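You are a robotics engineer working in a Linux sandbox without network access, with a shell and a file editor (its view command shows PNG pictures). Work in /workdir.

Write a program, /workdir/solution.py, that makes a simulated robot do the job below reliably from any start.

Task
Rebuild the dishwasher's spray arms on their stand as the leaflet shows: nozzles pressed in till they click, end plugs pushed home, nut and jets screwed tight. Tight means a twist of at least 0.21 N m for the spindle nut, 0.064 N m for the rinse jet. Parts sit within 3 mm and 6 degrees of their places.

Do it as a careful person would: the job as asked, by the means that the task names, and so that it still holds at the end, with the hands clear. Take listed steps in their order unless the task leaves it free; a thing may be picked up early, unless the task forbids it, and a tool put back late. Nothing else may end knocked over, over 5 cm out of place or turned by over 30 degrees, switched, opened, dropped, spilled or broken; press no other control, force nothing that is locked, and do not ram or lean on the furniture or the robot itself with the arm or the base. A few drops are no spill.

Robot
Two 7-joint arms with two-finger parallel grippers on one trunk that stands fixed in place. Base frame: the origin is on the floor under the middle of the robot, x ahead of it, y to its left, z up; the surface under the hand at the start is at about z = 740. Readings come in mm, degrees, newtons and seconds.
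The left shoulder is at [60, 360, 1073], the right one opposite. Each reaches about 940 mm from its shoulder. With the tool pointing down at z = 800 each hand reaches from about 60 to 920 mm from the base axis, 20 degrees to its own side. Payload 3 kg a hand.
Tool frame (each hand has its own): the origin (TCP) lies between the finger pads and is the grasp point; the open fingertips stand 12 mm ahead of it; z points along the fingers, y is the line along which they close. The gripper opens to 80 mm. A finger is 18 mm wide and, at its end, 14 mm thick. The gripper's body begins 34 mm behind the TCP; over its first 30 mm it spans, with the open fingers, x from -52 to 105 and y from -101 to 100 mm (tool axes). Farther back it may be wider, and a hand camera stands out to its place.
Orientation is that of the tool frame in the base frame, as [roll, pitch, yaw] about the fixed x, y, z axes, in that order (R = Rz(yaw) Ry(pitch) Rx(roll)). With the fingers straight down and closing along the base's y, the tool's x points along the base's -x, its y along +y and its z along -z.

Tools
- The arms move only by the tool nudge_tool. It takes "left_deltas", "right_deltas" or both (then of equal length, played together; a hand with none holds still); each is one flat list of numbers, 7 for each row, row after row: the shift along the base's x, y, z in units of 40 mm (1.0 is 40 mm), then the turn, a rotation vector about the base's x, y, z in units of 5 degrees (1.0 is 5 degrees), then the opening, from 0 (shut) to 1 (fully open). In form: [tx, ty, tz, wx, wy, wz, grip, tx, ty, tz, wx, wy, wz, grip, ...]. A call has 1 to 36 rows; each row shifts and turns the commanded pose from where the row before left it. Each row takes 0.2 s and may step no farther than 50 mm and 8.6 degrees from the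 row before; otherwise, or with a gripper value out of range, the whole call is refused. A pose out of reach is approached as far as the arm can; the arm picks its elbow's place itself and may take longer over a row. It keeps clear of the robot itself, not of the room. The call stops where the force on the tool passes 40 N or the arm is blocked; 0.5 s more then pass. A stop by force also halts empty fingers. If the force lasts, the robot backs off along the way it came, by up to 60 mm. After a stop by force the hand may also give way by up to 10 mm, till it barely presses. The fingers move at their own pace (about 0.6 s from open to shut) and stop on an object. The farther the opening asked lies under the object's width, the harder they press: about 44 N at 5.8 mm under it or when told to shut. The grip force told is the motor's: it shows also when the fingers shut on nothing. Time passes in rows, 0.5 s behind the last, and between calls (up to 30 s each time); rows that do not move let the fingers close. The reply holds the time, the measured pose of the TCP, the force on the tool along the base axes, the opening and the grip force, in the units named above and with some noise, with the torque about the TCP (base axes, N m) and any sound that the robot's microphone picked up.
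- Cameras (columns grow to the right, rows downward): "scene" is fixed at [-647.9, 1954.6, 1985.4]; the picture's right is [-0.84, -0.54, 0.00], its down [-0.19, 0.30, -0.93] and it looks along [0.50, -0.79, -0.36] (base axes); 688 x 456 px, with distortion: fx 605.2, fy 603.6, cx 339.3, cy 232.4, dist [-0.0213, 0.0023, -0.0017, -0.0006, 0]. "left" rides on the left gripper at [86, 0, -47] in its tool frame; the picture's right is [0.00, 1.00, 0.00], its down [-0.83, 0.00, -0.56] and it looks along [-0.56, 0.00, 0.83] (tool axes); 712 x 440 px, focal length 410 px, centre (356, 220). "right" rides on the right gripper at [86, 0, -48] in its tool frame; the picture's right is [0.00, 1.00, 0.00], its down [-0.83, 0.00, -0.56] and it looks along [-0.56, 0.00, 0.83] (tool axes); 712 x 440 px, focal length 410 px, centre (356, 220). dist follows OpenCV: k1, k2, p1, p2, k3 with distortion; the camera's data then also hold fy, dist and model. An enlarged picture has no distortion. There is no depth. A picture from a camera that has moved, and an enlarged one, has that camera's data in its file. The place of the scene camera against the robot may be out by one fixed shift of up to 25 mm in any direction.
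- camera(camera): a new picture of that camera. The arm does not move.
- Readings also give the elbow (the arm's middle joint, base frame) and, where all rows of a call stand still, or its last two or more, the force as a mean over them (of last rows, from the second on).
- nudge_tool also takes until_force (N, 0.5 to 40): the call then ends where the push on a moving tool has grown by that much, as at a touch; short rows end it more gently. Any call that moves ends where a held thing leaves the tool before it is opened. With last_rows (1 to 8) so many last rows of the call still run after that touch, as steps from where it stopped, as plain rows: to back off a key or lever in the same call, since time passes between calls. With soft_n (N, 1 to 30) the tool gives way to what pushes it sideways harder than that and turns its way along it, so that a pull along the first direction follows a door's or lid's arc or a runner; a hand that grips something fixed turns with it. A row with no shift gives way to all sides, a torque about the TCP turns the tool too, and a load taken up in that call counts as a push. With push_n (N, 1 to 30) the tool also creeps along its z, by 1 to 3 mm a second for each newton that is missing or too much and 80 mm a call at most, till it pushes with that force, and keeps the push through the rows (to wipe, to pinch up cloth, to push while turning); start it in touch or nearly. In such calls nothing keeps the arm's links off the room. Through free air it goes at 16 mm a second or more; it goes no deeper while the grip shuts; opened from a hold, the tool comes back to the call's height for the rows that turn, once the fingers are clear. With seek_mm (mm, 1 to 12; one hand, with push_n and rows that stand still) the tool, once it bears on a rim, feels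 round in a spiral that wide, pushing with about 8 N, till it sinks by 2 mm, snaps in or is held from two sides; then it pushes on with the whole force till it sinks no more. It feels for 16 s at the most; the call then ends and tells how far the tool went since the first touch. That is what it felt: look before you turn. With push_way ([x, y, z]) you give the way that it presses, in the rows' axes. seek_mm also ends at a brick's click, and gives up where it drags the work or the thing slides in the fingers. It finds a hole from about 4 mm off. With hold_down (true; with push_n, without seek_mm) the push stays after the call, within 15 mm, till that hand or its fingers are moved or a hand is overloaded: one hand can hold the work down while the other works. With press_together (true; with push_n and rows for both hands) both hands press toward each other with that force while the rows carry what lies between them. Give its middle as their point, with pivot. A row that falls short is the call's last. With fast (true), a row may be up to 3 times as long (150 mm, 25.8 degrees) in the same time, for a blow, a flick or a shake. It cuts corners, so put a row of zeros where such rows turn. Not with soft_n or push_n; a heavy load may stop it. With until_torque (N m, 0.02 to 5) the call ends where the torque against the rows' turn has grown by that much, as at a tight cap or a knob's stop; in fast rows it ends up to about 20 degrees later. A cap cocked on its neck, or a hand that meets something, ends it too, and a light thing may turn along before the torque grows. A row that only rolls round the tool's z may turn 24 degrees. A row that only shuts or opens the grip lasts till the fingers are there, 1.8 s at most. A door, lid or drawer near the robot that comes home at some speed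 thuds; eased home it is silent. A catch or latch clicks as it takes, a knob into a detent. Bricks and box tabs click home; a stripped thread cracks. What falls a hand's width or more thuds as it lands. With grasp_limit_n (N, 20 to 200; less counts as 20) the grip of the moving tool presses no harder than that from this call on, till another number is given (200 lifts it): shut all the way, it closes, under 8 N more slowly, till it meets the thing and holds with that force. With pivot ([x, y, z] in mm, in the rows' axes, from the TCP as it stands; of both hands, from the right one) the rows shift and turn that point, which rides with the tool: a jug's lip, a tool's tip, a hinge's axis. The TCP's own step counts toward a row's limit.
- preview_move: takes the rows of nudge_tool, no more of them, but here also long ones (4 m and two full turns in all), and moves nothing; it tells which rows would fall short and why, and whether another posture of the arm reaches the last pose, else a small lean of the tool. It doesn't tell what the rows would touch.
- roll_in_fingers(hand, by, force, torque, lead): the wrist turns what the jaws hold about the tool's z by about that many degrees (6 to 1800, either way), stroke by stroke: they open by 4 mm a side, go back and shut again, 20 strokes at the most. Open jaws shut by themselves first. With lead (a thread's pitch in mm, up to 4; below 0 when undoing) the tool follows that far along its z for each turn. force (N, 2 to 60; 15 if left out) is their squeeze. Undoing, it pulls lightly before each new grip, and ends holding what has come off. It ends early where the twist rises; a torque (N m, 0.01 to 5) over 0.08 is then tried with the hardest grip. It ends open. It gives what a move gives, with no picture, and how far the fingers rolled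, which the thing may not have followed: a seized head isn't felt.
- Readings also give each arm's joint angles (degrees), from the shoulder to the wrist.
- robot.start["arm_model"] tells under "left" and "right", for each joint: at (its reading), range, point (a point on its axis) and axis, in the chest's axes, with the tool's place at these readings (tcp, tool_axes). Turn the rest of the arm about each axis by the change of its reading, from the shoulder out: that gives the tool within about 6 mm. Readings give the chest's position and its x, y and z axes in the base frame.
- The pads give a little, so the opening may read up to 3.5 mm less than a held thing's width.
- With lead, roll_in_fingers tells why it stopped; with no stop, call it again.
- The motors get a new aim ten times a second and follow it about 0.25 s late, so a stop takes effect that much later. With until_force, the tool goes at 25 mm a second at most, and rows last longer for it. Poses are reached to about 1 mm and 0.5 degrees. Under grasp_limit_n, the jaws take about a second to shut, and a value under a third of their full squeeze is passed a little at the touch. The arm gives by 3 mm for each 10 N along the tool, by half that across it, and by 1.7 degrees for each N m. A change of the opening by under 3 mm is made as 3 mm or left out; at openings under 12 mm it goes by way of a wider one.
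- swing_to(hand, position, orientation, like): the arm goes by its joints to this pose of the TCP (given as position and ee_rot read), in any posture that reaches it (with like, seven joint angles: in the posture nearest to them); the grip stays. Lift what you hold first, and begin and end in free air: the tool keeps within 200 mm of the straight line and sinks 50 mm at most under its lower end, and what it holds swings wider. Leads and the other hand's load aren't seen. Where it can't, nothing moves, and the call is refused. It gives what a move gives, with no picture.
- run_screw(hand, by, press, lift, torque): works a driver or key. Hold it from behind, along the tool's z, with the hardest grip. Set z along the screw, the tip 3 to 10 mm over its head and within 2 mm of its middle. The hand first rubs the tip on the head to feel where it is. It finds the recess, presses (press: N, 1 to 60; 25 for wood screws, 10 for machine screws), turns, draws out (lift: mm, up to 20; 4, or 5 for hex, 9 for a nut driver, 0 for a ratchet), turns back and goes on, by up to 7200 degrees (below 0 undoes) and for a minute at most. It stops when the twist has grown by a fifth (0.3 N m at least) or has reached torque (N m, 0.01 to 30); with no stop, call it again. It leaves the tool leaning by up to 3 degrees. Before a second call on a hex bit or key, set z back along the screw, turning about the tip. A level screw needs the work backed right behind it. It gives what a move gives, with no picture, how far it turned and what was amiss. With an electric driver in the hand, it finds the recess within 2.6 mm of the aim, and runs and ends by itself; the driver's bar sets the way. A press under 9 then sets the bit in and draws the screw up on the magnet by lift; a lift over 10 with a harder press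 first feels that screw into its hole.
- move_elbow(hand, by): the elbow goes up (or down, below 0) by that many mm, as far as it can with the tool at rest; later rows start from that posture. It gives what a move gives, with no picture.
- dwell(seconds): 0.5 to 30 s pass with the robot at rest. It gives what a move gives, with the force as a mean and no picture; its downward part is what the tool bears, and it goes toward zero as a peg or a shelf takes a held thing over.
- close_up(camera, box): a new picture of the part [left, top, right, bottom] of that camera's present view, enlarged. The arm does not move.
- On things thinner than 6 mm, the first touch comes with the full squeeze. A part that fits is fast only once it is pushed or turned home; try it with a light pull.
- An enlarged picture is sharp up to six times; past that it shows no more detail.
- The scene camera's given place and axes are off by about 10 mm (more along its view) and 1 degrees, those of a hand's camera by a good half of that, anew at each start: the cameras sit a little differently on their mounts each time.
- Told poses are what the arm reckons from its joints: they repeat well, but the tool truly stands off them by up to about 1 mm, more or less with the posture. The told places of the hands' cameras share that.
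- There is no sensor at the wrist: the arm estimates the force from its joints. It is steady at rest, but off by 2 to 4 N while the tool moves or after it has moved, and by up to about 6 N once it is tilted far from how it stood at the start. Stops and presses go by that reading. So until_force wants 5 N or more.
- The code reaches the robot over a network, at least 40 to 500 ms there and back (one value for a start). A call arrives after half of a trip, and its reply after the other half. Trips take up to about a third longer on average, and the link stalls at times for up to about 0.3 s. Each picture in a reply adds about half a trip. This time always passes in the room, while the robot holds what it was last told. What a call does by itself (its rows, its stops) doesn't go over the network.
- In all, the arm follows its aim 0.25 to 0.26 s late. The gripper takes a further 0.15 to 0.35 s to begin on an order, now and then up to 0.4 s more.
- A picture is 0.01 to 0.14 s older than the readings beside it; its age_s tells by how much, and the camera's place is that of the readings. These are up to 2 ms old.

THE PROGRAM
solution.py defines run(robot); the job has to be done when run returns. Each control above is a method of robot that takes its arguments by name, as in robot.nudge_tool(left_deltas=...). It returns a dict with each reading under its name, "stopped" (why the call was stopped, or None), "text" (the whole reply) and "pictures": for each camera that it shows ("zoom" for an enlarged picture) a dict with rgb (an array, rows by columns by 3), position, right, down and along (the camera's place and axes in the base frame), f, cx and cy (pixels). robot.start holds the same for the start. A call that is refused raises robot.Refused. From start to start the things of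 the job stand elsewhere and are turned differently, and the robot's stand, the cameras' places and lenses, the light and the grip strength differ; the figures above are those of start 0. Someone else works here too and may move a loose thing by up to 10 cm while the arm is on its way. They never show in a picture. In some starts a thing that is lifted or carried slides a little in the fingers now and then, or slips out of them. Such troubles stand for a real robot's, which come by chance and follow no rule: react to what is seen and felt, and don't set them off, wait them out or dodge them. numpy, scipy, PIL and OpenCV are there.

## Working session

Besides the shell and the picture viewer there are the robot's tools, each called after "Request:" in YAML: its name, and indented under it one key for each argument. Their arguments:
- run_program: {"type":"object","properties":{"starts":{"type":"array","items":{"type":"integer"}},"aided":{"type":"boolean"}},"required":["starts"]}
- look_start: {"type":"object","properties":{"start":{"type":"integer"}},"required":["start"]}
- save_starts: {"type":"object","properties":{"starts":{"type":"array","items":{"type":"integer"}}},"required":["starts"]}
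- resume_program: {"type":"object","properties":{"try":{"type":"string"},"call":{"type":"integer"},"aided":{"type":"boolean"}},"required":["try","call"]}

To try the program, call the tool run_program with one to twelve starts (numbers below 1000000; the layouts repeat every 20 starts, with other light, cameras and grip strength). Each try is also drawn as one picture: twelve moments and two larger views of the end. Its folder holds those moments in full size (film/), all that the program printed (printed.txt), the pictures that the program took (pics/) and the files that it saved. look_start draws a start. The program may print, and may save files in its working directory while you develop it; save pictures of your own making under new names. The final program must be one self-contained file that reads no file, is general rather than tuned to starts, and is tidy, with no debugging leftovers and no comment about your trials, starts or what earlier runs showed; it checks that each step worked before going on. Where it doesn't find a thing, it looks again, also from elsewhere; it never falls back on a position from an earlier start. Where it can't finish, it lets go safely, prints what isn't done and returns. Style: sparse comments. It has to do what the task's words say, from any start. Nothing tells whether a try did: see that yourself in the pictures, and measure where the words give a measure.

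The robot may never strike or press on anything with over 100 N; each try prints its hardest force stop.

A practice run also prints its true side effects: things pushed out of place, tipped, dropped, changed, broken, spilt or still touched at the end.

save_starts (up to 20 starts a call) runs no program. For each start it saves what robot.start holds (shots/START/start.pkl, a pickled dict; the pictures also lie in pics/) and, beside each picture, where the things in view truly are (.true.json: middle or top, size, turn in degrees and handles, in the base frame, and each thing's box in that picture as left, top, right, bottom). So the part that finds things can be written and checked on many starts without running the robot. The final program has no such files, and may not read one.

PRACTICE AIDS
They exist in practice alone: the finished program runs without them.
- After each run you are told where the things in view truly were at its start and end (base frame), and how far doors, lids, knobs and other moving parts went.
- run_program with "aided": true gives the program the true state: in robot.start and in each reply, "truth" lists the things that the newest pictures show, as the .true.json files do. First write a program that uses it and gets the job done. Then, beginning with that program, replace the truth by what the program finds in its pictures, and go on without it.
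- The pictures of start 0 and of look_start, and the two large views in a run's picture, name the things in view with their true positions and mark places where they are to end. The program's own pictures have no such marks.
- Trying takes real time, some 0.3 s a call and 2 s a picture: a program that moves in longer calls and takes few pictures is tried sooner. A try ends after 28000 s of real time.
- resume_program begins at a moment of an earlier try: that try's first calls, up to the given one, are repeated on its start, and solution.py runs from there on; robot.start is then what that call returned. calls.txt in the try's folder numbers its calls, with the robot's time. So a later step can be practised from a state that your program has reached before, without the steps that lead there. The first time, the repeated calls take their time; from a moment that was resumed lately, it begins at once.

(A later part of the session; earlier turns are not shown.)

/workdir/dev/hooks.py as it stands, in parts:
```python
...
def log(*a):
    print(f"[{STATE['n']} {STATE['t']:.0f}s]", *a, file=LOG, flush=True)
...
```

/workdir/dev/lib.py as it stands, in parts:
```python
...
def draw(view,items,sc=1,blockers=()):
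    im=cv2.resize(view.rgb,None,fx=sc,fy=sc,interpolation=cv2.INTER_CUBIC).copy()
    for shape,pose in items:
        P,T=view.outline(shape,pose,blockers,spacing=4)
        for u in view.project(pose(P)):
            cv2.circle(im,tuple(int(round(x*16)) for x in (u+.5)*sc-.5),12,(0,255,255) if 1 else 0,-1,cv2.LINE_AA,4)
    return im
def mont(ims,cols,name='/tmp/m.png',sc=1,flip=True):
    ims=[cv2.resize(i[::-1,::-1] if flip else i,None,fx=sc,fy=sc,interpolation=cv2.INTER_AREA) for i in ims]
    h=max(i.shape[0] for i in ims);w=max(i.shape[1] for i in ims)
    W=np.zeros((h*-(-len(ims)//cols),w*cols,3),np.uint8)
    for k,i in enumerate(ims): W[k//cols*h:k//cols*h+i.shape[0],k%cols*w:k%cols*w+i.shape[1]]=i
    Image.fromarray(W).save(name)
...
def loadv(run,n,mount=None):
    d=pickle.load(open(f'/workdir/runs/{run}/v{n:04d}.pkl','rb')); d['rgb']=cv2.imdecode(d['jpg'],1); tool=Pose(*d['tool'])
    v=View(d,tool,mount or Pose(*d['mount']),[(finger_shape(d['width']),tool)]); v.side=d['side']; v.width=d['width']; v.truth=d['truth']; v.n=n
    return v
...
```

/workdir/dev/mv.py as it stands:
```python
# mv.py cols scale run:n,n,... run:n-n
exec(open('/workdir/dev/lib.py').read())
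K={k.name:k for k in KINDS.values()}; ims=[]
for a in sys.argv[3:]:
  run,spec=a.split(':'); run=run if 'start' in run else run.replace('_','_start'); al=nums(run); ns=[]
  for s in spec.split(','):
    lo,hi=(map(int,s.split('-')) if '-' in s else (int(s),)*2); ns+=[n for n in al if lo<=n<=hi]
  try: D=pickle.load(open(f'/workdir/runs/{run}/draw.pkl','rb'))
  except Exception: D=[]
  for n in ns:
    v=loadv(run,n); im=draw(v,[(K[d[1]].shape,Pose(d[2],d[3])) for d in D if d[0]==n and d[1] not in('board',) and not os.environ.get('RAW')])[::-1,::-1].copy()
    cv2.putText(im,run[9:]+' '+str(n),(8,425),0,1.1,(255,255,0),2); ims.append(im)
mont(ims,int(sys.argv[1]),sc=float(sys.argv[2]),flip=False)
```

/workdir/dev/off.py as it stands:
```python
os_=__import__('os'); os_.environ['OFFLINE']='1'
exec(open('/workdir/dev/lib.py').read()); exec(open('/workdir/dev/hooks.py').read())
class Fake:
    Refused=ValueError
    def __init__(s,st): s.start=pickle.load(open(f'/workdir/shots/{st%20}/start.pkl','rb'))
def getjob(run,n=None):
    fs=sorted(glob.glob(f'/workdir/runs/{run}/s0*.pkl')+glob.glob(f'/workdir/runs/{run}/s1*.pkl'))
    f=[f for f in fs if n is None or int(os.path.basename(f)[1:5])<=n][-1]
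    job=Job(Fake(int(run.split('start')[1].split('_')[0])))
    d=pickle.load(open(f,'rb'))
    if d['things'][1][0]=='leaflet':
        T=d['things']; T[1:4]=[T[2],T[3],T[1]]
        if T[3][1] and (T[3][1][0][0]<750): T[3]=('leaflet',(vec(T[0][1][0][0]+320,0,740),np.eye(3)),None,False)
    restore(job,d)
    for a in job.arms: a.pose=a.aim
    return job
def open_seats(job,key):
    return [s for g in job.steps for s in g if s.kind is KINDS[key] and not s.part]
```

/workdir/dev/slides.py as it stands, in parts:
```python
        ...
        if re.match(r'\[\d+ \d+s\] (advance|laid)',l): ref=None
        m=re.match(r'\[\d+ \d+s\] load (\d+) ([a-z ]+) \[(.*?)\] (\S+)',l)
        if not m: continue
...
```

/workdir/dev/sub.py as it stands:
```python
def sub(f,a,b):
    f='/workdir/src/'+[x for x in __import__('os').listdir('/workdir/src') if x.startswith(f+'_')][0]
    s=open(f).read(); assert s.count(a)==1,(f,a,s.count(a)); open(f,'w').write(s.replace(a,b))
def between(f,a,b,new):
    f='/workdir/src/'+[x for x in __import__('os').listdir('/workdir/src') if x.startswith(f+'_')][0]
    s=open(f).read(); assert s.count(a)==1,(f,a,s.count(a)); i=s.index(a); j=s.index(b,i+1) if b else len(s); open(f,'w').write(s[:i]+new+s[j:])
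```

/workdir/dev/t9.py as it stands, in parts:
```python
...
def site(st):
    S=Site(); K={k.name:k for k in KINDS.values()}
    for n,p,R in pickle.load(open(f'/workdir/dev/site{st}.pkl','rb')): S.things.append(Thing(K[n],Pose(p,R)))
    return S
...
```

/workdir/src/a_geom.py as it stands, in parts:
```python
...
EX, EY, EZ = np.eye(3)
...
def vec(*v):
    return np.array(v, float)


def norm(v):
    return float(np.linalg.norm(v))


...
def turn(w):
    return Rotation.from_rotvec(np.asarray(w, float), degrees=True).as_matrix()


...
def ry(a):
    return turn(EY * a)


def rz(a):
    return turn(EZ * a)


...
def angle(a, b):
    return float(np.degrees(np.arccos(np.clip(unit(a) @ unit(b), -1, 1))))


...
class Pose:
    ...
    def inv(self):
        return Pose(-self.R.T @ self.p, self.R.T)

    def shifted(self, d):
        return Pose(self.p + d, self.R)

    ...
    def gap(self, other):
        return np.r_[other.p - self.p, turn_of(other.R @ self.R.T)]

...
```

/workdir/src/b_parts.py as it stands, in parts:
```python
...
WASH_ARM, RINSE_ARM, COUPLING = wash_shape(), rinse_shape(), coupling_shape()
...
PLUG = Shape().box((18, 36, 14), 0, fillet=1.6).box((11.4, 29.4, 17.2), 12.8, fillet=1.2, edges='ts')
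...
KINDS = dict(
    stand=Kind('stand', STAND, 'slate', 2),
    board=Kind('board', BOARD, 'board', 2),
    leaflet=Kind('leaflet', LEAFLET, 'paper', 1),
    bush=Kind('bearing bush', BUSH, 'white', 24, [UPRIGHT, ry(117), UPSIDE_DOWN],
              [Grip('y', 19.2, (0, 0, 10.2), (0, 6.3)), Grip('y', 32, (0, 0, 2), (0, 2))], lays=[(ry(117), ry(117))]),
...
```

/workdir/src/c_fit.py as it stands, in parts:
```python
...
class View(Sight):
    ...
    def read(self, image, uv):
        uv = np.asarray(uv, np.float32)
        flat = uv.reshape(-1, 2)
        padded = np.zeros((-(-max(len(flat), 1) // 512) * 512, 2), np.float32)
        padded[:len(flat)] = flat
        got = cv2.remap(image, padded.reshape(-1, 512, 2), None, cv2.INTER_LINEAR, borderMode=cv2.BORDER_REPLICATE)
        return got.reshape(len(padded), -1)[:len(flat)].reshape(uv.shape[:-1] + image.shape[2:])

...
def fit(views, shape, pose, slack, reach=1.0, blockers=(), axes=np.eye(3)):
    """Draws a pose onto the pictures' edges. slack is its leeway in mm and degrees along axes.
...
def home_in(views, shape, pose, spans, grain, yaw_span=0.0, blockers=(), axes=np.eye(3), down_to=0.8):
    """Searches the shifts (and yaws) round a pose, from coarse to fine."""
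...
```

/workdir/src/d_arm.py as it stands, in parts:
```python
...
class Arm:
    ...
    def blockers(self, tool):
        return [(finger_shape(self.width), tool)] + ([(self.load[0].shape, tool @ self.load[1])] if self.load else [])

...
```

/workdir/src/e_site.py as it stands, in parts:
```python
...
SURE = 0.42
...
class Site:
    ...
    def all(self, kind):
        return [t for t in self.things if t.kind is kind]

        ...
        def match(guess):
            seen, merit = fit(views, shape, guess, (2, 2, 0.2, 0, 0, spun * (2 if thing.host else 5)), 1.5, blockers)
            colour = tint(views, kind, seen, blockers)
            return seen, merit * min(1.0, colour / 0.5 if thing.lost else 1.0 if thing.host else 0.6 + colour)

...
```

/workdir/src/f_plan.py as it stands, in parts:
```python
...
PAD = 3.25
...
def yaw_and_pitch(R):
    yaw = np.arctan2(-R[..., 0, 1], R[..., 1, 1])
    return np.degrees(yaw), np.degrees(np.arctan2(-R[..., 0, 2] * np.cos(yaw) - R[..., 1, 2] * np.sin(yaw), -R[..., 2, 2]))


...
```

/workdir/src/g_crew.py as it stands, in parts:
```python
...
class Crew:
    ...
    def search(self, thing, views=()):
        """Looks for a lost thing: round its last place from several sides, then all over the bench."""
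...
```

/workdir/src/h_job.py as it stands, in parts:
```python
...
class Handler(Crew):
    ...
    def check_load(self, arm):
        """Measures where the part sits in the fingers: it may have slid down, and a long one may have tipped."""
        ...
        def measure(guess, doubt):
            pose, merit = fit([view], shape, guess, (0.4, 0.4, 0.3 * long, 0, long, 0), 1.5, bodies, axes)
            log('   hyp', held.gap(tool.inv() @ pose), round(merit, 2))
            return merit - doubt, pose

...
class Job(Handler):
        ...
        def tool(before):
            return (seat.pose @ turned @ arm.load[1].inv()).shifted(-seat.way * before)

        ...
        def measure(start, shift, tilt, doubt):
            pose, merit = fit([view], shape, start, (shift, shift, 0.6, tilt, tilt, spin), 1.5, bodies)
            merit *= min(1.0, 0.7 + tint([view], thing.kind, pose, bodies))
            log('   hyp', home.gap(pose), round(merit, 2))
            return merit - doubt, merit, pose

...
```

```bash
cd /workdir; cat > dev/pl.py <<'E'
exec(open('/workdir/dev/off.py').read())
for run in sys.argv[1:]:
    L=open(f'/workdir/runs/{run}/log.txt',errors='ignore').read().split('\n'); cur=None; out=[]; plan=None
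    try: D=pickle.load(open(f'/workdir/runs/{run}/draw.pkl','rb'))
    except Exception: continue
    for l in L:
        m=re.match(r'\[(\d+) \d+s\] (.*)',l)
        if not m: continue
        n,t=int(m[1]),m[2]
        if t.startswith('plan '):
            g=re.findall(r'\[([^\]]*)\]',t); nm=t.split()[2]
            plan=(nm,t.split()[3][0],g[3].split()[1],vec(*g[2].split())) if nm=='plug' and 'final' in t else None
        if t.startswith('load') and plan: ld=re.findall(r'\[([^\]]*)\]',t)[0].split()[:3]
        if t.startswith('mouth') and plan: mouth=n
        if t.startswith('over') and plan:
            d=[d for d in D if d[0]==mouth and d[1]=='wash arm']
            dz=None
            if d:
                P=Pose(d[0][2],d[0][3]); wide,close=loadv(run,mouth-1),loadv(run,mouth)
                own=vec(145*np.sign(P.inv()(plan[3])[0]),0,9)
                p,_=fit([wide],WASH_ARM,P,(3,3,1.5,.3,.3,1),2); p,mer=fit([wide,close],WASH_ARM,p,(2,2,1,.2,.2,1),1.2)
                dz=np.round(P.R.T@(p(own)-P(own))*vec(np.sign(own[0]),1,1),1),round(P.p[2],1)
            cur=[f'{mouth} {plan[1]} p{plan[2]:>5} {dz} load{ld}']; out.append(cur)
        if 'until_force' in t and cur is not None: F=re.search(r'F\[(.*?)\]',t)[1]
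        if t.startswith('advance') and cur is not None and plan: a=t.split(); cur.append(f"{a[4]}{'T' if a[3]=='True' else ''}({F.split(',')[2]})")
        if t.startswith('inspect') and cur is not None and plan: cur.append('see '+' '.join(t.split(']')[1].split()[:2])); cur=None
    for c in out: print(run,*c,flush=True)
E
python3 dev/pl.py $(ls runs | grep "^02[67]")
```

```text
026_start11 480 l p   0. (array([-0., -0.,  0.]), np.float64(773.9)) load['-0.09', '0.03', '-0.03'] 0.2( -0.2) -3.5( 0.9) see -0.3 0.78
026_start11 555 l p -15. (array([-0.,  0.,  0.]), np.float64(773.9)) load['-0.06', '0.02', '-0.33'] 1.3( -0.1) -3.3( -1.3) see -1.5 0.8
026_start12 497 l p   0. (array([-0.3,  0. ,  0.5]), np.float64(774.1)) load['-0.', '-0.01', '0.11'] 0.8( 0.6) -2.0T( 0.9) see -0.3 0.77
026_start12 558 l p   8. (array([ 0.4, -0.1,  0.7]), np.float64(774.3)) load['-0.01', '-0.', '-0.04'] 8.7T( 1.4) -4.0T( -1.4) -4.9( -1.3) see -2.3 0.46
026_start14 528 l p  -0. (array([-0.1,  0. , -0.1]), np.float64(774.0)) load['-0.04', '-0.02', '0.02'] 1.0( 2.2) -0.9T( 1.6) see 1.1 0.53
026_start14 575 l p  -8. (array([-0.1, -0. ,  0.1]), np.float64(774.1)) load['-0.04', '0.08', '0.05'] 0.5( 0.3) -4.3( 0.8) see -0.7 0.72
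026_start15 457 l p   0. (array([ 0.1, -0. ,  0.1]), np.float64(773.9)) load['0.03', '-0.', '-0.06'] 18.8T( 0.4) 18.1T( 0.7) 17.8T( 0.0) 17.8T( 2.0)
026_start15 482 l p   0. (array([0.2, 0. , 0.2]), np.float64(773.9)) load['0.04', '-0.', '0.07'] 19.0T( 0.5) 18.7T( 0.8) 18.2T( 1.7) 18.3T( 0.8)
026_start15 507 l p   0. (array([ 0., -0.,  0.]), np.float64(773.9)) load['0.01', '-0.', '0.06'] 17.1T( 3.2) 1.3T( 0.8) 1.2T( 0.8) see 0.3 0.58
026_start15 566 l p  15. (array([0.2, 0. , 0.4]), np.float64(774.1)) load['-0.01', '-0.03', '-0.14'] 1.4( 1.2) -4.6( -1.1) see -1.9 0.28
026_start17 593 l p  -0. (array([-0.1,  0.1,  0.9]), np.float64(774.1)) load['-2.4', '-0.3', '-10.59'] 5.9T( 0.7) -0.2( -1.1) -5.9( -0.8) see 4.5 0.4
026_start18 365 l p   0. (array([-0.3, -0. , -0.3]), np.float64(773.4)) load['-0.04', '0.04', '-0.26'] 1.4( 0.7) -3.0( 0.8) see 1.2 0.56
026_start18 420 l p   0. (array([-0.2, -0. ,  0.3]), np.float64(773.5)) load['-0.07', '-0.21', '-0.23'] 1.9( -1.4) -4.1( -2.2) see 8.1 0.41
026_start19 616 l p   8. (array([-0. ,  0. , -0.1]), np.float64(774.1)) load['1.3', '0.', '-2.18'] 1.0( 0.8) -0.0T( 0.7) see 0.4 0.55
026_start19 697 l p  -0. (array([ 0.5, -0. ,  0.5]), np.float64(774.3)) load['0.03', '-0.', '-0.03'] 15.1T( -0.4) 15.0T( -0.1) 14.8T( -0.9) 14.9T( -0.4)
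026_start19 729 l p  -0. (array([ 0.2, -0.1,  0.2]), np.float64(774.5)) load['0.03', '-0.', '-0.02'] 18.7T( -1.9) 18.3T( -0.6) 18.0T( 0.9) 18.0T( 0.8)
026_start19 773 l p  -0. (array([0.1, 0.1, 0. ]), np.float64(774.5)) load['0.02', '-0.', '-0.04'] 19.1T( 0.2) 19.0T( -0.2) 18.9T( -0.6) 18.8T( 0.0)
026_start19 798 l p  -0. (array([-0.1,  0. , -0.1]), np.float64(774.5)) load['0.04', '-0.', '0.08'] 18.9T( -0.7) 18.8T( -0.5) 18.5T( -0.5) 18.5T( -0.7)
026_start19 823 l p  -0. (array([-0. ,  0. , -0.1]), np.float64(774.5)) load['0.05', '-0.', '0.07'] 18.9T( -0.7) 18.7T( -1.1) 18.7T( -1.4) 18.7T( -0.5)
026_start19 870 l p  -0. (array([0.1, 0.1, 0. ]), np.float64(774.5)) load['0.02', '-0.', '-0.01'] 18.3T( 1.3) 3.0( -2.7) 2.2T( -1.6) see 0.6 0.57
026_start3 418 l p  -0. (array([-0.4,  0.1, -0.4]), np.float64(773.9)) load['0.02', '0.06', '0.11'] 9.2T( -0.6) 0.6( -1.7) -7.1( -1.9)
026_start3 436 l p  -0. (array([-0.2,  0.1, -0.2]), np.float64(773.8)) load['0.01', '-0.01', '-0.01'] 9.6T( 0.8) -0.1( -0.4) -6.2( -0.7)
026_start3 452 l p  -0. (array([-0.2,  0. , -0.2]), np.float64(773.7)) load['0.01', '-0.05', '-0.01'] 9.5T( 0.1) 0.4( 0.6) -6.4( 0.6)
026_start3 504 l p   7. (array([-0.3,  0. , -0.4]), np.float64(773.9)) load['-0.01', '0.03', '-0.04'] 12.8T( -1.2) 0.4( -0.7) -2.3( 0.4) see 2.1 0.46
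026_start3 558 r p   0. (array([0.6, 0. , 0.6]), np.float64(774.2)) load['0.02', '0.02', '0.08'] 0.9( -2.0) -6.3( -2.0)
026_start3 570 r p   0. (array([0.4, 0.1, 0.4]), np.float64(774.4)) load['0.01', '0.03', '0.04'] 1.2( -2.7) -3.3T( 0.3) see 2.3 0.57
026_start8 601 l p   0. (array([-1. ,  0.2, -1. ]), np.float64(774.1)) load['-0.04', '-0.', '-0.03'] 17.9T( 0.5) 17.7T( -0.1) 17.5T( -0.4) 17.4T( 1.0)
026_start8 632 l p   0. (array([-1. ,  0.2, -1. ]), np.float64(774.0)) load['-0.04', '-0.', '0.02'] 18.9T( 0.7) 18.7T( 0.8) 18.7T( -0.4) 18.5T( -0.3)
026_start9 441 l p  -7. (array([ 0.1, -0. ,  0.1]), np.float64(774.0)) load['-0.04', '-0.07', '-0.29'] 0.6( -1.1) -2.2( -1.4) see 1.2 0.54
026_start9 494 l p  15. (array([0.1, 0. , 0.2]), np.float64(774.0)) load['-0.', '-0.17', '-0.02'] 0.7( -1.4) -4.2( -1.2) see -2.1 0.76
027_start16 424 l p   7. (array([ 0.1, -0. , -0.2]), np.float64(773.6)) load['-0.03', '-0.38', '-0.04'] 0.8( -0.5) -3.4T( -1.5) see -0.1 0.8
027_start16 471 l p  -0. (array([ 0.7, -0. ,  0.7]), np.float64(773.5)) load['-0.06', '-0.16', '-0.09'] 11.2T( 0.7) 0.4( -0.6) -3.5T( 1.9) see 0.9 0.65
027_start18 359 l p   0. (array([-0.1,  0. , -0.1]), np.float64(773.6)) load['-0.16', '0.', '-0.31'] 1.3( 0.7) -1.4T( -0.4) see 1.1 0.57
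027_start18 414 l p   8. (array([-0.3, -0. ,  0.7]), np.float64(773.8)) load['-0.08', '0.09', '-0.11'] 8.7T( 0.4) 2.9( 0.0) -4.8T( -1.1) see 5.8 0.63
027_start20 411 l p   0. (array([-0.3,  0.1,  0.5]), np.float64(773.7)) load['0.08', '-0.', '0.11'] 0.9( -0.4) -3.5T( 0.7) see -0.6 0.77
027_start20 458 l p   0. (array([ 0.2, -0.1,  0.3]), np.float64(773.8)) load['-0.17', '0.03', '-0.31'] 1.8( -0.3) -3.6T( 0.7) see 1.0 0.65
027_start21 369 l p   0. (array([0., 0., 0.]), np.float64(774.0)) load['-0.11', '-0.', '-0.2'] 0.6( 0.0) -1.6T( 0.3) see 0.6 0.6
027_start21 424 r p   8. (array([-0.1,  0. ,  0.3]), np.float64(774.2)) load['-0.11', '0.25', '-0.13'] 1.5( -0.1) -3.1T( -1.5) see 0.0 0.75
027_start24 430 l p  -0. (array([0.5, 0. , 0.5]), np.float64(774.8)) load['-0.22', '-0.', '-0.42'] 1.2( -1.4) -2.4T( -0.1) see 0.1 0.58
027_start24 489 l p  -8. (array([-0.1, -0. ,  0.2]), np.float64(775.0)) load['-0.06', '0.26', '-0.09'] 0.9( -0.8) -2.9T( -1.5) see -0.1 0.74
027_start27 442 l p  -0. (array([ 0.1, -0. ,  0.1]), np.float64(774.1)) load['-0.41', '0.2', '-0.63'] 0.4( 0.2) -1.3T( -0.2) see 0.3 0.61
027_start3 363 l p  -0. (array([ 0.2,  0. , -0.3]), np.float64(773.4)) load['-0.02', '0.02', '-0.04'] 0.9( -1.1) -4.1T( -1.2) see 0.2 0.58
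027_start3 419 l p  -0. (array([ 0.4, -0. ,  0.3]), np.float64(773.2)) load['-0.12', '-0.', '-0.24'] 1.8( -0.2) -3.8T( -0.7) see -1.9 0.53
027_start6 356 l p   7. (array([ 0. , -0. , -0.1]), np.float64(773.4)) load['0.05', '-0.03', '0.06'] -0.3( 0.2) -1.9T( 0.1) see -0.2 0.77
027_start6 411 l p  -7. (array([-0.2,  0. ,  0.3]), np.float64(773.4)) load['0.05', '-0.18', '0.06'] 0.8( 1.4) -4.2T( 1.2) see -0.7 0.69
```

```bash
cd /workdir; W=250 dev/lg 027_start18 395 | grep -v "preview" | head -16; python3 dev/mv.py 3 0.75 027_18:400-402,412,414,427 027_30:414,416,428
```

```text
[396 697s] sight 396 board [ 1.12 -0.12 -0.01  0.    0.    0.04] 0.72
[396 697s] sight 396 end plug [ 0.58  0.53 -0.01 -0.    0.   -0.48] 0.54
[397 697s] sight 397 end plug [-0.01  0.16  0.05  0.    0.   -0.1 ] 0.56
[402 705s]   . nudge_tool {'left_deltas': 6, 'until_force': 9} [683.1, 329.4, 779.6] [-180.0, 5.4, 58.7] F[-1.9, 0.6, 1.0] T[-0.15, -0.14, 0.04] w50.2 g0.0 q[-22, 43, 25, 106, -20, 38, -108]
[407 712s] grip end plug 34.9 36 [-0.04 -0.1   0.03 -0.17  0.1  -0.05]
[410 718s] sight 410 stand [ 2.41 -1.17  0.   -0.    0.   -0.56] 0.44
[412 720s]    hyp [-0.08  0.09 -0.11  0.    0.   -0.  ] 0.33
[412 720s]    hyp [-1.37  0.08 11.89  0.    0.   -0.  ] 0.33
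[412 720s] load 412 end plug [-0.08  0.09 -0.11  0.    0.   -0.  ] 0.33 34.9
[413 720s] sight 413 stand [-0.49  0.09  0.04 -0.    0.    0.15] 0.41
[413 720s] sight 413 wash arm [-0.61 -0.82  0.07 -0.   -0.    0.39] 0.65
[414 720s] mouth 414 wash arm [-0.05  0.    0.05  0.    0.    0.  ] 0.8
[417 726s] over [ 0.04  0.13 -0.27 -0.09  0.29 -0.07] [-0.9  2.3  1.4]
[418 729s]   . nudge_tool {'left_deltas': 15, 'until_force': 6} [506.0, -190.6, 790.8] [-179.8, -7.9, 73.2] F[-0.1, -0.7, 0.4] T[0.0, -0.07, -0.08] w34.9 g42.5 q[35, 55, 23, 79, -31, 57, -38] stopped in row 12 (left hand): the force on the tool chang
[418 729s] advance 1 6 True 8.7 [-0.1 -0.7  0.4] False
[420 734s]   . nudge_tool {'left_deltas': 4, 'push_n': 9, 'push_way': [0.2857253100417637, 0.958307102260895, 0.002923175981730225], 'seek_mm': 3} [506.4, -184.8, 789.4] [-179.7, -7.2, 73.0] F[-0.5, -1.8, 1.0] T[0.01, -0.06, -0.01] w34.9 g43.0 q[34, 
```

View /tmp/m.png

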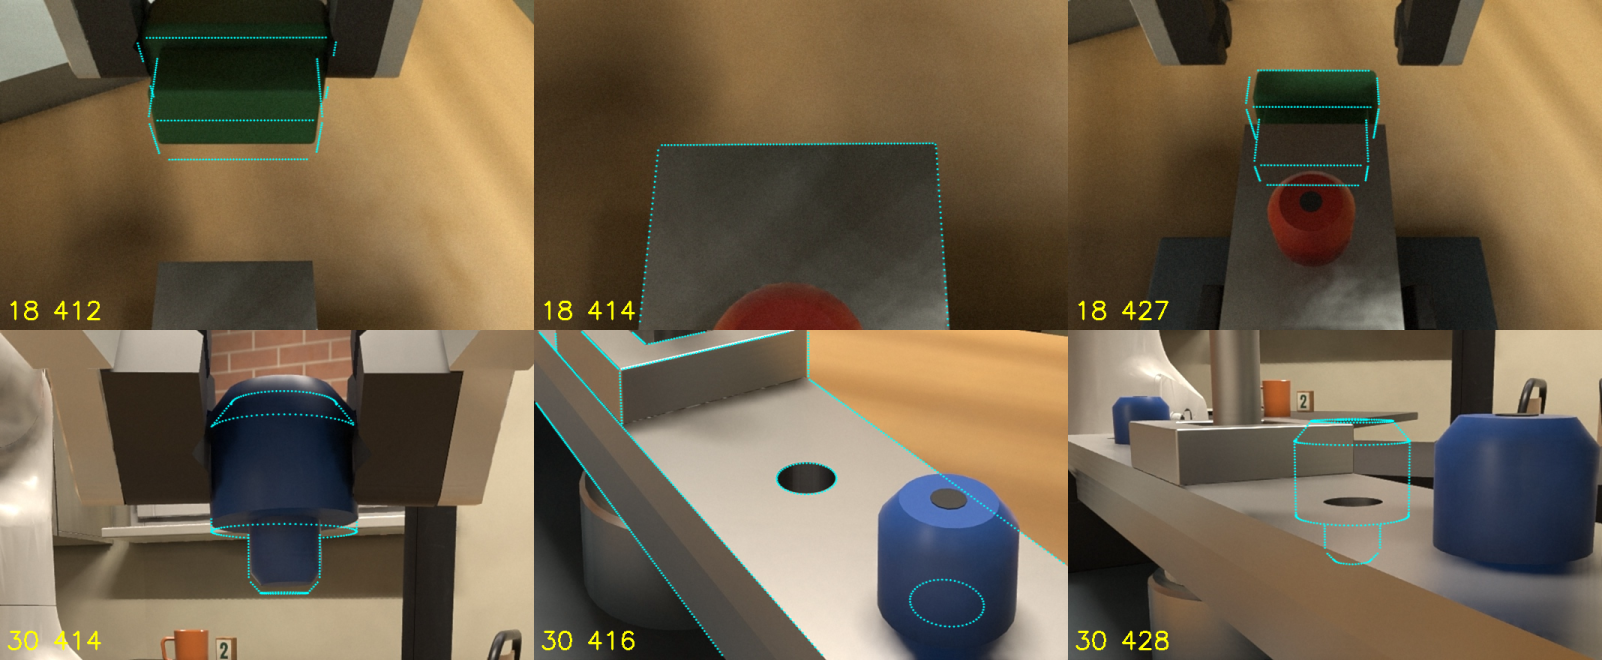

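```bash
cd /workdir; cat dev/sub.py; cat dev/lib.py | head -60; python3 - <<'E'
exec(open('/workdir/dev/sub.py').read())
between('h',"        def measure(guess, doubt):\n            pose, merit = fit([view], shape, guess, (0.4","        merit, seen = max(found",'''        def measure(guess, tilt, doubt):
            pose, merit = fit([view], shape, guess, (0.4, 0.4, 0.3 * long, 0, tilt, 0), 1.5, bodies, axes)
            log('   hyp', held.gap(tool.inv() @ pose), round(merit, 2))
            return merit - doubt, pose

        def slid(tilt):
            guess = tool @ Pose(EZ * PAD, ry(tilt)) @ held.shifted(-EZ * PAD)
            return home_in([view], shape, guess.shifted(-7.5 * EZ), (6 * long, 0, 10.5), 1.5, 0, bodies, rz(yaw_and_pitch(tool.R)[0]))

        found = [measure(tool @ held, long, 0)]
        if found[0][0] < 0.6:
            found += [measure(slid(tilt), long, 0.12) for tilt in (range(-10, 11, 2) if long else [0])]
        if max(f[0] for f in found) < 0.55 and not long:
            found += [measure(slid(tilt), 2, 0.12) for tilt in (-24, -18, -12, -6, 6, 12, 18, 24)]
''')
E
sed -n '/def check_load/,/def let_go/p' src/h_job.py
```

```text
def sub(f,a,b):
    f='/workdir/src/'+[x for x in __import__('os').listdir('/workdir/src') if x.startswith(f+'_')][0]
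    s=open(f).read(); assert s.count(a)==1,(f,a,s.count(a)); open(f,'w').write(s.replace(a,b))
def between(f,a,b,new):
    f='/workdir/src/'+[x for x in __import__('os').listdir('/workdir/src') if x.startswith(f+'_')][0]
    s=open(f).read(); assert s.count(a)==1,(f,a,s.count(a)); i=s.index(a); j=s.index(b,i+1) if b else len(s); open(f,'w').write(s[:i]+new+s[j:])
import glob,pickle,json,sys,os,time
import numpy as np, cv2
from PIL import Image
np.set_printoptions(suppress=True,linewidth=220,precision=2)
for f in sorted(glob.glob('/workdir/src/*.py')): exec(compile(open(f).read(),f,'exec'))
def draw(view,items,sc=1,blockers=()):
    im=cv2.resize(view.rgb,None,fx=sc,fy=sc,interpolation=cv2.INTER_CUBIC).copy()
    for shape,pose in items:
        P,T=view.outline(shape,pose,blockers,spacing=4)
        for u in view.project(pose(P)):
            cv2.circle(im,tuple(int(round(x*16)) for x in (u+.5)*sc-.5),12,(0,255,255) if 1 else 0,-1,cv2.LINE_AA,4)
    return im
def mont(ims,cols,name='/tmp/m.png',sc=1,flip=True):
    ims=[cv2.resize(i[::-1,::-1] if flip else i,None,fx=sc,fy=sc,interpolation=cv2.INTER_AREA) for i in ims]
    h=max(i.shape[0] for i in ims);w=max(i.shape[1] for i in ims)
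    W=np.zeros((h*-(-len(ims)//cols),w*cols,3),np.uint8)
    for k,i in enumerate(ims): W[k//cols*h:k//cols*h+i.shape[0],k%cols*w:k%cols*w+i.shape[1]]=i
    Image.fromarray(W).save(name)
from scipy.spatial import cKDTree
def told(pic):
    C=np.array([pic['right'],pic['down'],pic['along']]).T
    return Pose(pic['position'],Rotation.from_matrix(C).as_matrix())@MOUNT.inv()
def tune(make,params,free,obs,reaches=(1.5,1,.6,.4,.3),slack=(5,5,5,2,2,2),blockers=()):
    """obs: list of [views, pose]; refits poses and params in turn-free joint ICP"""
    params=dict(params)
    for reach in reaches:
        S=make(**params); J=[];R=[];W=[]
        n=len(free); N=n+6*len(obs)
        Ss=[make(**{**params,k:params[k]+.05}) for k in free]
        for i,(views,pose) in enumerate(obs):
            for v in views:
                m=Match(v,S,pose,max(1.3,reach*v.scale(pose.p)),blockers)
                if len(m.points)==0: continue
                j=np.zeros((len(m.points),N)); r=m.misses(pose)
                for a,e in enumerate(np.eye(6)): j[:,n+6*i+a]=(m.misses(pose.nudged(.01*e))-r)/.01
                uv=v.project(pose(m.points))
                for a,s2 in enumerate(Ss):
                    P,T=v.outline(s2,pose,blockers); u2,n2=v.normals(pose(P),T@pose.R.T)
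                    d,k=cKDTree(np.c_[P]).query(m.points)
                    j[:,a]=np.where(d<.15,np.sum((u2[k]-uv)*m.normal,1)/.05,0)
                J.append(j);R.append(r);W.append((m.weight/m.reach/(1+(r/m.reach)**2))**2)
        J=np.vstack(J);R=np.concatenate(R);W=np.concatenate(W)
        pr=np.r_[np.ones(n)/4,np.tile(1/np.maximum(np.array(slack,float),1e-3)**2,len(obs))]
        H=J.T@(J*W[:,None])+np.diag(pr); x=-np.linalg.solve(H,J.T@(W*R))
        for a,k in enumerate(free): params[k]+=x[a]
        for i,o in enumerate(obs): o[1]=o[1].nudged(x[n+6*i:n+6*i+6])
    sd=np.sqrt(np.diag(np.linalg.inv(H)))
    print({k:(round(float(params[k]),2),round(float(sd[a]),2)) for a,k in enumerate(free)})
    return params
def loadv(run,n,mount=None):
    d=pickle.load(open(f'/workdir/runs/{run}/v{n:04d}.pkl','rb')); d['rgb']=cv2.imdecode(d['jpg'],1); tool=Pose(*d['tool'])
    v=View(d,tool,mount or Pose(*d['mount']),[(finger_shape(d['width']),tool)]); v.side=d['side']; v.width=d['width']; v.truth=d['truth']; v.n=n
    return v
def nums(run): return sorted(int(f[-8:-4]) for f in glob.glob(f'/workdir/runs/{run}/v*.pkl'))
    def check_load(self, arm):
        """Measures where the part sits in the fingers: it may have slid down, and a long one may have tipped."""
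        (thing, held), shape = arm.load, arm.load[0].shape
        arm.check_hold()
        view = arm.look(around((arm.pose @ held)(shape.middle), shape.radius + 3))
        view.blockers.pop()
        bodies, tool, long = self.site.bodies(), view.tool, shape.radius > 50
        # The distance from the camera is hard to see, so a part is only shifted across the line of sight.
        sight, across = unit((tool @ held)(shape.middle) - view.camera.p), tool.R[:, 1]
        axes = np.column_stack([np.cross(across, sight), across, sight])

        def measure(guess, tilt, doubt):
            pose, merit = fit([view], shape, guess, (0.4, 0.4, 0.3 * long, 0, tilt, 0), 1.5, bodies, axes)
            log('   hyp', held.gap(tool.inv() @ pose), round(merit, 2))
            return merit - doubt, pose

        def slid(tilt):
            guess = tool @ Pose(EZ * PAD, ry(tilt)) @ held.shifted(-EZ * PAD)
            return home_in([view], shape, guess.shifted(-7.5 * EZ), (6 * long, 0, 10.5), 1.5, 0, bodies, rz(yaw_and_pitch(tool.R)[0]))

        found = [measure(tool @ held, long, 0)]
        if found[0][0] < 0.6:
            found += [measure(slid(tilt), long, 0.12) for tilt in (range(-10, 11, 2) if long else [0])]
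        if max(f[0] for f in found) < 0.55 and not long:
            found += [measure(slid(tilt), 2, 0.12) for tilt in (-24, -18, -12, -6, 6, 12, 18, 24)]
        merit, seen = max(found, key=lambda f: f[0])
        log('load', view.n, thing.name, held.gap(view.tool.inv() @ seen), round(merit, 2), arm.width)
        DRAW.append((view.n, thing.name, seen.p, seen.R))
        if merit > SURE:
            arm.load = thing, tool.inv() @ seen

    def let_go(self, arm, pose):
```

```bash
cd /workdir; cat > dev/loadtest.py <<'E'
exec(open('/workdir/dev/off.py').read())
K={k.name:k for k in KINDS.values()}
import collections
res=collections.defaultdict(list); last=[]
def log(*a): last.append(a)
ims=[]
for run in sys.argv[1:]:
    try: D=pickle.load(open(f'/workdir/runs/{run}/draw.pkl','rb')); job=getjob(run,60)
    except Exception: continue
    for t in job.site.things: t.lost=True
    for l in open(f'/workdir/runs/{run}/log.txt',errors='ignore'):
        m=re.match(r'\[\d+ \d+s\] load (\d+) ([a-z ]+) \[(.*?)\] (\S+)',l)
        if not m: continue
        n,name,gap,old=int(m[1]),m[2],np.array(m[3].split(),float),float(m[4])
        d=[d for d in D if d[0]==n and d[1]==name]
        if not d or old>float(os.environ.get('BELOW',0.6)) or K[name].shape.radius>50: continue
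        v=loadv(run,n); tool=v.tool
        seen=tool.inv()@Pose(d[0][2],d[0][3]); prior=Pose(seen.p-gap[:3],turn(gap[3:]).T@seen.R)
        sh=K[name].shape
        ts=[t for t in v.truth or [] if name.split()[-1] in t['name']]
        if not ts: continue
        t=min(ts,key=lambda t:norm(vec(*t['centre'])-tool(prior(sh.middle))))
        c=tool.inv()(vec(*t['centre']))
        arm=job.arms[0]; arm.pose=tool; arm.width=v.width; arm.load=(job.site.all(K[name])[0],prior); v.blockers.append(None); arm.look=lambda p=None:v
        job.check_load(arm); new=arm.load[1]
        e0,e1=c-prior(sh.middle),c-new(sh.middle)
        tl=lambda P:round(angle((tool@P).R[:,0 if sh is PLUG else 2],EZ))
        print(run,n,name,'old',old,'new',last[-1][4],np.round(e0,1),np.round(e1,1),'tilt',np.round(prior.gap(new)[4],1),'truth',t['tilt'],'prior',tl(prior),'new',tl(new),flush=True)
        if last[-1][4]<SURE or abs(prior.gap(new)[4])>2:
            im=draw(v,[(sh,tool@new)])[::-1,::-1].copy(); cv2.putText(im,f'{run} {n} {last[-1][4]}',(10,420),0,1,(255,255,0),2); ims.append(im)
if ims: mont(ims[:20],4,sc=.55,flip=False)
E
python3 dev/loadtest.py $(ls runs | grep "^02[567]")
```

```text
025_start2 112 blue nozzle old 0.59 new 0.57 [-0.3 -0.2 -0.5] [ 1.3 -0.3 -0.2] tilt -24.0 truth 87 prior 90 new 90
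025_start3 239 blue nozzle old 0.56 new 0.52 [-0.6 -0.  -0.7] [-0.6  0.2 -0.7] tilt -0.0 truth 2 prior 0 new 0
025_start3 392 red nozzle old 0.45 new 0.47 [ 0.   2.5 -0.5] [-0.1  2.4 -0.7] tilt 0.0 truth 88 prior 90 new 90
025_start3 478 red nozzle old 0.39 new 0.56 [ 0.4 -0.3  0.4] [ 0.4 -0.3  0.3] tilt -0.0 truth 0 prior 0 new 0
025_start5 197 blue nozzle old 0.59 new 0.61 [ 0.2 -0.3 -0.6] [ 0.6 -0.5 -0.1] tilt -0.0 truth 3 prior 0 new 0
025_start7 189 blue nozzle old 0.37 new 0.22 [-2.7  0.1 -0.8] [-2.7  0.1 -0.8] tilt 0.0 truth 91 prior 90 new 90
025_start7 252 blue nozzle old 0.32 new 0.47 [-0.7 -0.  -0.6] [-0.5  0.1 -0.3] tilt 0.0 truth 3 prior 0 new 0
025_start7 257 blue nozzle old 0.51 new 0.55 [-1.1  0.1 -0.3] [-0.9  0.2  0. ] tilt -0.0 truth 3 prior 0 new 0
025_start7 471 end plug old 0.55 new 0.59 [-0.  -0.1 -0.1] [ 0.  -0.1  0.1] tilt -0.0 truth 167 prior 167 new 167
025_start8 230 blue nozzle old 0.54 new 0.54 [-0.2  0.6 -0.6] [-0.1  0.6 -0.4] tilt 0.0 truth 84 prior 90 new 90
026_start11 124 blue nozzle old 0.48 new 0.48 [-1.4  0.  -1.2] [-0.9 -0.6  0.4] tilt -6.0 truth 87 prior 90 new 90
026_start11 251 blue nozzle old 0.36 new 0.55 [-0.1 -0.  -0.6] [ 0.1  0.1 -0.2] tilt 0.0 truth 0 prior 0 new 0
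026_start11 280 blue nozzle old 0.4 new 0.51 [-1.   0.6 -0.5] [-0.9  0.8 -0.3] tilt -0.0 truth 0 prior 0 new 0
026_start11 432 red nozzle old 0.53 new 0.58 [-0.9  0.2  0.3] [-0.  -0.5 -0.5] tilt -4.5 truth 2 prior 5 new 2
026_start11 502 end plug old 0.5 new 0.83 [-0.1  0.6 -0.5] [ 0.2  0.6 -0. ] tilt 0.0 truth 90 prior 90 new 90
026_start11 763 spindle nut old 0.58 new 0.7 [-0.7 -0.1 -0.5] [-0.4 -0.7 -0. ] tilt 0.0 truth 0 prior 0 new 0
026_start11 768 spindle nut old 0.49 new 0.37 [ 5.9  0.3 -3.4] [ 5.9  0.3 -3.4] tilt 0.0 truth 0 prior 0 new 0
026_start12 224 blue nozzle old 0.41 new 0.42 [-1.2 -0.4  0.7] [-1.2 -0.4  0.7] tilt 0.0 truth 0 prior 13 new 13
026_start12 261 blue nozzle old 0.42 new 0.31 [3.4 0.5 0.4] [3.4 0.5 0.4] tilt 0.0 truth 89 prior 90 new 90
026_start12 438 red nozzle old 0.38 new 0.55 [ 0.5  0.4 -0.6] [ 0.3  0.6 -0.9] tilt 0.0 truth 2 prior 0 new 0
026_start12 551 end plug old 0.56 new 0.58 [0.4 0.2 0. ] [ 0.7  0.2 -2.3] tilt 7.3 truth 167 prior 167 new 160
026_start12 556 end plug old 0.58 new 0.59 [-0.3  0.2  0.4] [-0.3  0.2  0.5] tilt 0.0 truth 177 prior 180 new 180
026_start14 423 end plug old 0.59 new 0.72 [ 0.6 -0.3 -0.9] [ 0.8 -0.1 -0.6] tilt -0.0 truth 180 prior 0 new 0
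026_start14 624 square coupling old 0.58 new 0.58 [-0.4  0.1 -0.1] [-0.4 -0.2 -0. ] tilt 0.0 truth 0 prior 0 new 0
026_start14 629 square coupling old 0.57 new 0.59 [-0.3 -0.1 -0.5] [-0.2 -0.1 -0.3] tilt -0.0 truth 1 prior 0 new 0
026_start14 725 spindle nut old 0.58 new 0.71 [ 0.2 -0.1 -0.5] [ 0.4 -0.3 -0.2] tilt -0.0 truth 0 prior 0 new 0
026_start14 730 spindle nut old 0.54 new 0.69 [ 0.3 -0.1 -0.1] [ 0.4 -0.   0. ] tilt 0.0 truth 0 prior 0 new 0
026_start15 164 blue nozzle old 0.57 new 0.29 [-1.1 -0.3 -1.2] [-1.1 -0.3 -1.2] tilt 0.0 truth 94 prior 90 new 90
026_start15 222 blue nozzle old 0.51 new 0.54 [-0.1  0.5 -0.5] [-0.3  0.8 -0.8] tilt -0.0 truth 89 prior 90 new 90
026_start15 421 end plug old 0.58 new 0.58 [-0.1 -0.3 -0.2] [ 0.  -0.3  0. ] tilt 0.0 truth 180 prior 180 new 180
026_start15 450 end plug old 0.58 new 0.59 [-3.  -0.3  2.7] [-3.  -0.3  2.6] tilt -0.0 truth 180 prior 180 new 180
026_start15 663 square coupling old 0.56 new 0.56 [-0.3  0.5  0.6] [-0.2  0.5  0.8] tilt 0.0 truth 0 prior 0 new 0
026_start15 758 spindle nut old 0.54 new 0.68 [-0.2  0.3 -0.1] [-0.2  0.3 -0.1] tilt 0.0 truth 0 prior 0 new 0
026_start15 905 end plug old 0.54 new 0.28 [-0.3  0.1 -1.7] [-0.3  0.1 -1.7] tilt 0.0 truth 176 prior 154 new 154
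026_start17 135 bearing bush old 0.6 new 0.57 [-1.6  0.9  1.9] [-1.8  0.7  1.6] tilt 0.0 truth 0 prior 0 new 0
026_start17 485 end plug old 0.53 new 0.58 [-0.3  0.  -1.1] [-0.1 -0.   0.6] tilt -5.4 truth 180 prior 180 new 175
026_start17 538 end plug old 0.55 new 0.57 [-0.5 -0.6  0.9] [-0.4 -0.3  1. ] tilt -0.0 truth 168 prior 167 new 167
026_start17 543 end plug old 0.57 new 0.58 [-0.7 -0.5  0.7] [-0.7 -0.5  0.7] tilt 0.0 truth 179 prior 180 new 180
026_start17 550 end plug old 0.59 new 0.59 [-0.1  0.2  0.9] [-0.   0.2  1. ] tilt 0.0 truth 179 prior 180 new 180
026_start17 586 end plug old 0.5 new 0.49 [-0.5 -1.2  0.7] [-0.5 -0.9  0.6] tilt 0.0 truth 167 prior 167 new 167
026_start17 591 end plug old 0.56 new 0.37 [ -1.8  -0.5 -13.1] [ -1.8  -0.5 -13.1] tilt 0.0 truth 160 prior 180 new 180
026_start17 636 end plug old 0.6 new 0.56 [ 0.4 -0.8 -0.5] [ 0.6 -0.7  0.3] tilt 0.0 truth 90 prior 90 new 90
026_start18 335 end plug old 0.6 new 0.59 [-0.2 -0.1 -0.3] [-0.3 -0.1 -0.4] tilt -0.0 truth 90 prior 90 new 90
026_start18 413 end plug old 0.51 new 0.52 [-0.6  0.4 -0.5] [-0.5  0.2 -0.4] tilt -0.0 truth 180 prior 180 new 180
026_start18 418 end plug old 0.57 new 0.57 [-0.9 -0.1 -0.6] [-0.7  0.  -0.4] tilt -0.0 truth 180 prior 180 new 180
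026_start19 320 red nozzle old 0.57 new 0.56 [ 3.1 -0.9 -0.4] [ 3.3 -0.9 -0.1] tilt 0.0 truth 90 prior 90 new 90
026_start19 609 end plug old 0.57 new 0.59 [ 0.2 -0.8 -0.5] [ 0.4 -0.8  0.2] tilt -6.2 truth 180 prior 0 new 6
026_start19 614 end plug old 0.54 new 0.55 [-1.5  0.4  1.2] [-1.9  0.4  0.9] tilt 7.9 truth 174 prior 0 new 8
026_start19 639 end plug old 0.58 new 0.64 [-0.7  0.1 -0.3] [-0.6  0.   0.2] tilt -0.0 truth 90 prior 90 new 90
026_start19 1064 spindle nut old 0.6 new 0.69 [ 0.9 -0.5 -0.5] [ 1.  -0.5 -0.3] tilt -0.0 truth 0 prior 0 new 0
026_start19 1069 spindle nut old 0.52 new 0.68 [ 0.8 -0.2 -0.7] [ 0.9 -0.3 -0.5] tilt -0.0 truth 0 prior 0 new 0
026_start19 1192 end plug old 0.59 new 0.3 [-1.2 -1.   1.5] [-1.2 -1.   1.5] tilt 0.0 truth 176 prior 167 new 167
026_start3 213 blue nozzle old 0.55 new 0.5 [-0.2  0.2 -0.7] [-0.3  0.2 -0.7] tilt -0.0 truth 0 prior 0 new 0
026_start3 305 red nozzle old 0.43 new 0.46 [-2.3 -0.4 -0. ] [-0.9 -0.8  1.6] tilt -24.1 truth 90 prior 90 new 107
026_start3 360 red nozzle old 0.39 new 0.57 [ 0.4  0.7 -0.6] [ 0.6  0.4 -0.3] tilt 0.0 truth 0 prior 0 new 0
026_start3 393 end plug old 0.59 new 0.57 [-0.5  0.5 -0. ] [-0.5  0.5 -0. ] tilt -0.0 truth 90 prior 90 new 90
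026_start3 593 end plug old 0.59 new 0.55 [-0.4 -0.1  0.2] [-0.4 -0.1 -3.3] tilt 12.2 truth 177 prior 180 new 168
026_start8 58 bearing bush old 0.34 new 0.35 [1.3 0.4 0.8] [1.3 0.4 0.8] tilt 0.0 truth 0 prior 0 new 0
026_start8 312 blue nozzle old 0.53 new 0.54 [ 0.4  0.2 -0.5] [ 0.5  0.3 -0.4] tilt 0.0 truth 90 prior 90 new 90
026_start8 318 blue nozzle old 0.55 new 0.55 [ 1.7 -0.1 -0.1] [1.8 0.  0. ] tilt -0.0 truth 1 prior 0 new 0
026_start8 419 red nozzle old 0.47 new 0.42 [ 0.3  0.2 -1.5] [ 0.3  0.2 -1.5] tilt 0.0 truth 89 prior 90 new 90
026_start8 478 end plug old 0.56 new 0.66 [-0.4  0.1  0. ] [-0.1  0.2  0.4] tilt -0.0 truth 90 prior 90 new 90
026_start8 496 end plug old 0.56 new 0.36 [19.5  0.4 -6.2] [19.5  0.4 -6.2] tilt 0.0 truth 90 prior 180 new 180
026_start8 501 end plug old 0.41 new 0.42 [  5.4  -0.9 -20.5] [  5.4  -1.1 -20.5] tilt -0.0 truth 69 prior 180 new 180
026_start8 548 end plug old 0.59 new 0.59 [-0.1  1.  -0.2] [0.1 1.  0.1] tilt 0.0 truth 180 prior 180 new 180
026_start8 673 end plug old 0.59 new 0.58 [-2.9  0.8  2.1] [-4.3  0.7 -0.9] tilt 24.3 truth 180 prior 179 new 155
026_start8 678 end plug old 0.59 new 0.59 [-6.1  0.4 -0.7] [-6.2  0.4 -0.8] tilt -0.0 truth 155 prior 180 new 180
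026_start8 706 end plug old 0.49 new 0.6 [ 3.5  0.5 -5. ] [ 2.5  0.4 -2.9] tilt 4.5 truth 180 prior 180 new 175
026_start8 746 end plug old 0.51 new 0.55 [ 2.7  0.3 -2. ] [ 2.5  0.2 -2.3] tilt -0.0 truth 180 prior 176 new 176
026_start9 467 end plug old 0.48 new 0.53 [ 1.1  0.7 -0.7] [ 1.1  0.8 -0.8] tilt 4.5 truth 90 prior 90 new 94
026_start9 641 spindle nut old 0.54 new 0.75 [ 0.8  0.9 -0.5] [ 0.7  1.2 -0.7] tilt 0.0 truth 0 prior 0 new 0
026_start9 646 spindle nut old 0.56 new 0.65 [ 1.9  0.2 -0.9] [ 1.8  0.4 -1. ] tilt -0.0 truth 1 prior 0 new 0
026_start9 696 spindle nut old 0.58 new 0.48 [-0.9 -0.5 -0.2] [-0.9 -0.4 -0.1] tilt -0.0 truth 180 prior 0 new 0
026_start9 867 spindle nut old 0.6 new 0.48 [-0.5  0.6 -0.1] [-0.4  1.   0.1] tilt -0.0 truth 180 prior 0 new 0
027_start16 195 blue nozzle old 0.57 new 0.56 [ 1.3  0.3 -1.1] [ 1.1  1.  -1.3] tilt -0.0 truth 1 prior 0 new 0
027_start16 274 blue nozzle old 0.56 new 0.57 [ 1.4 -0.8 -1.1] [ 1.3 -0.1 -1.1] tilt 0.0 truth 1 prior 0 new 0
027_start16 369 red nozzle old 0.44 new 0.44 [ 0.2 -0.2 -1. ] [ 0.4  0.5 -0.8] tilt -0.0 truth 2 prior 0 new 0
027_start16 422 end plug old 0.57 new 0.58 [-0.3 -0.1 -0.6] [-0.2  0.3 -0.6] tilt 0.0 truth 180 prior 180 new 180
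027_start16 469 end plug old 0.44 new 0.45 [-0.3  0.3 -0.6] [-0.2  0.4 -0.5] tilt 0.0 truth 180 prior 180 new 180
027_start16 568 square coupling old 0.42 new 0.43 [-2.5  0.5  0.2] [-2.3  0.7  0.6] tilt -0.0 truth 0 prior 0 new 0
027_start16 639 thrust ring old 0.59 new 0.6 [-0.1 -0.5 -0.8] [-0.2  0.2 -0.9] tilt -0.0 truth 1 prior 0 new 0
027_start18 159 blue nozzle old 0.6 new 0.6 [ 0.4  0.2 -0.2] [ 0.4  0.1 -0.1] tilt 0.0 truth 4 prior 0 new 0
027_start18 412 end plug old 0.33 new 0.4 [-1.9  0.1 -0.1] [-1.9  0.1 -0.1] tilt 0.0 truth 167 prior 180 new 180
027_start19 292 blue nozzle old 0.35 new 0.42 [-1.7 -0.3 -1. ] [-0.9 -0.8  1.2] tilt -9.5 truth 1 prior 0 new 9
027_start22 148 blue nozzle old 0.57 new 0.57 [ 0.   0.4 -1.6] [ 0.3  0.7 -1.2] tilt 0.0 truth 4 prior 0 new 0
027_start24 487 end plug old 0.55 new 0.55 [0.7 0.2 0.1] [ 0.8 -0.   0.2] tilt 0.0 truth 179 prior 180 new 180
027_start24 631 spindle nut old 0.59 new 0.59 [-0.   0.1  0. ] [0.  0.1 0.2] tilt 0.0 truth 0 prior 0 new 0
027_start27 352 red nozzle old 0.54 new 0.55 [0.2 0.  1.4] [0.  0.1 1.2] tilt -0.0 truth 4 prior 0 new 0
027_start3 361 end plug old 0.46 new 0.55 [-0.6 -0.2 -0.3] [-0.5 -0.1 -1.2] tilt 4.4 truth 180 prior 180 new 176
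027_start3 472 square coupling old 0.59 new 0.59 [-0.2 -0.  -0.1] [-0.1 -0.   0.1] tilt 0.0 truth 1 prior 0 new 0
027_start30 414 blue nozzle old 0.49 new 0.51 [ 1.2  0.3 -1.5] [ 1.1  0.3 -0.2] tilt 5.6 truth 4 prior 0 new 6
027_start6 354 end plug old 0.59 new 0.6 [-0.1 -0.2 -0.1] [-0.1 -0.2 -0.2] tilt 0.0 truth 180 prior 180 new 180
```

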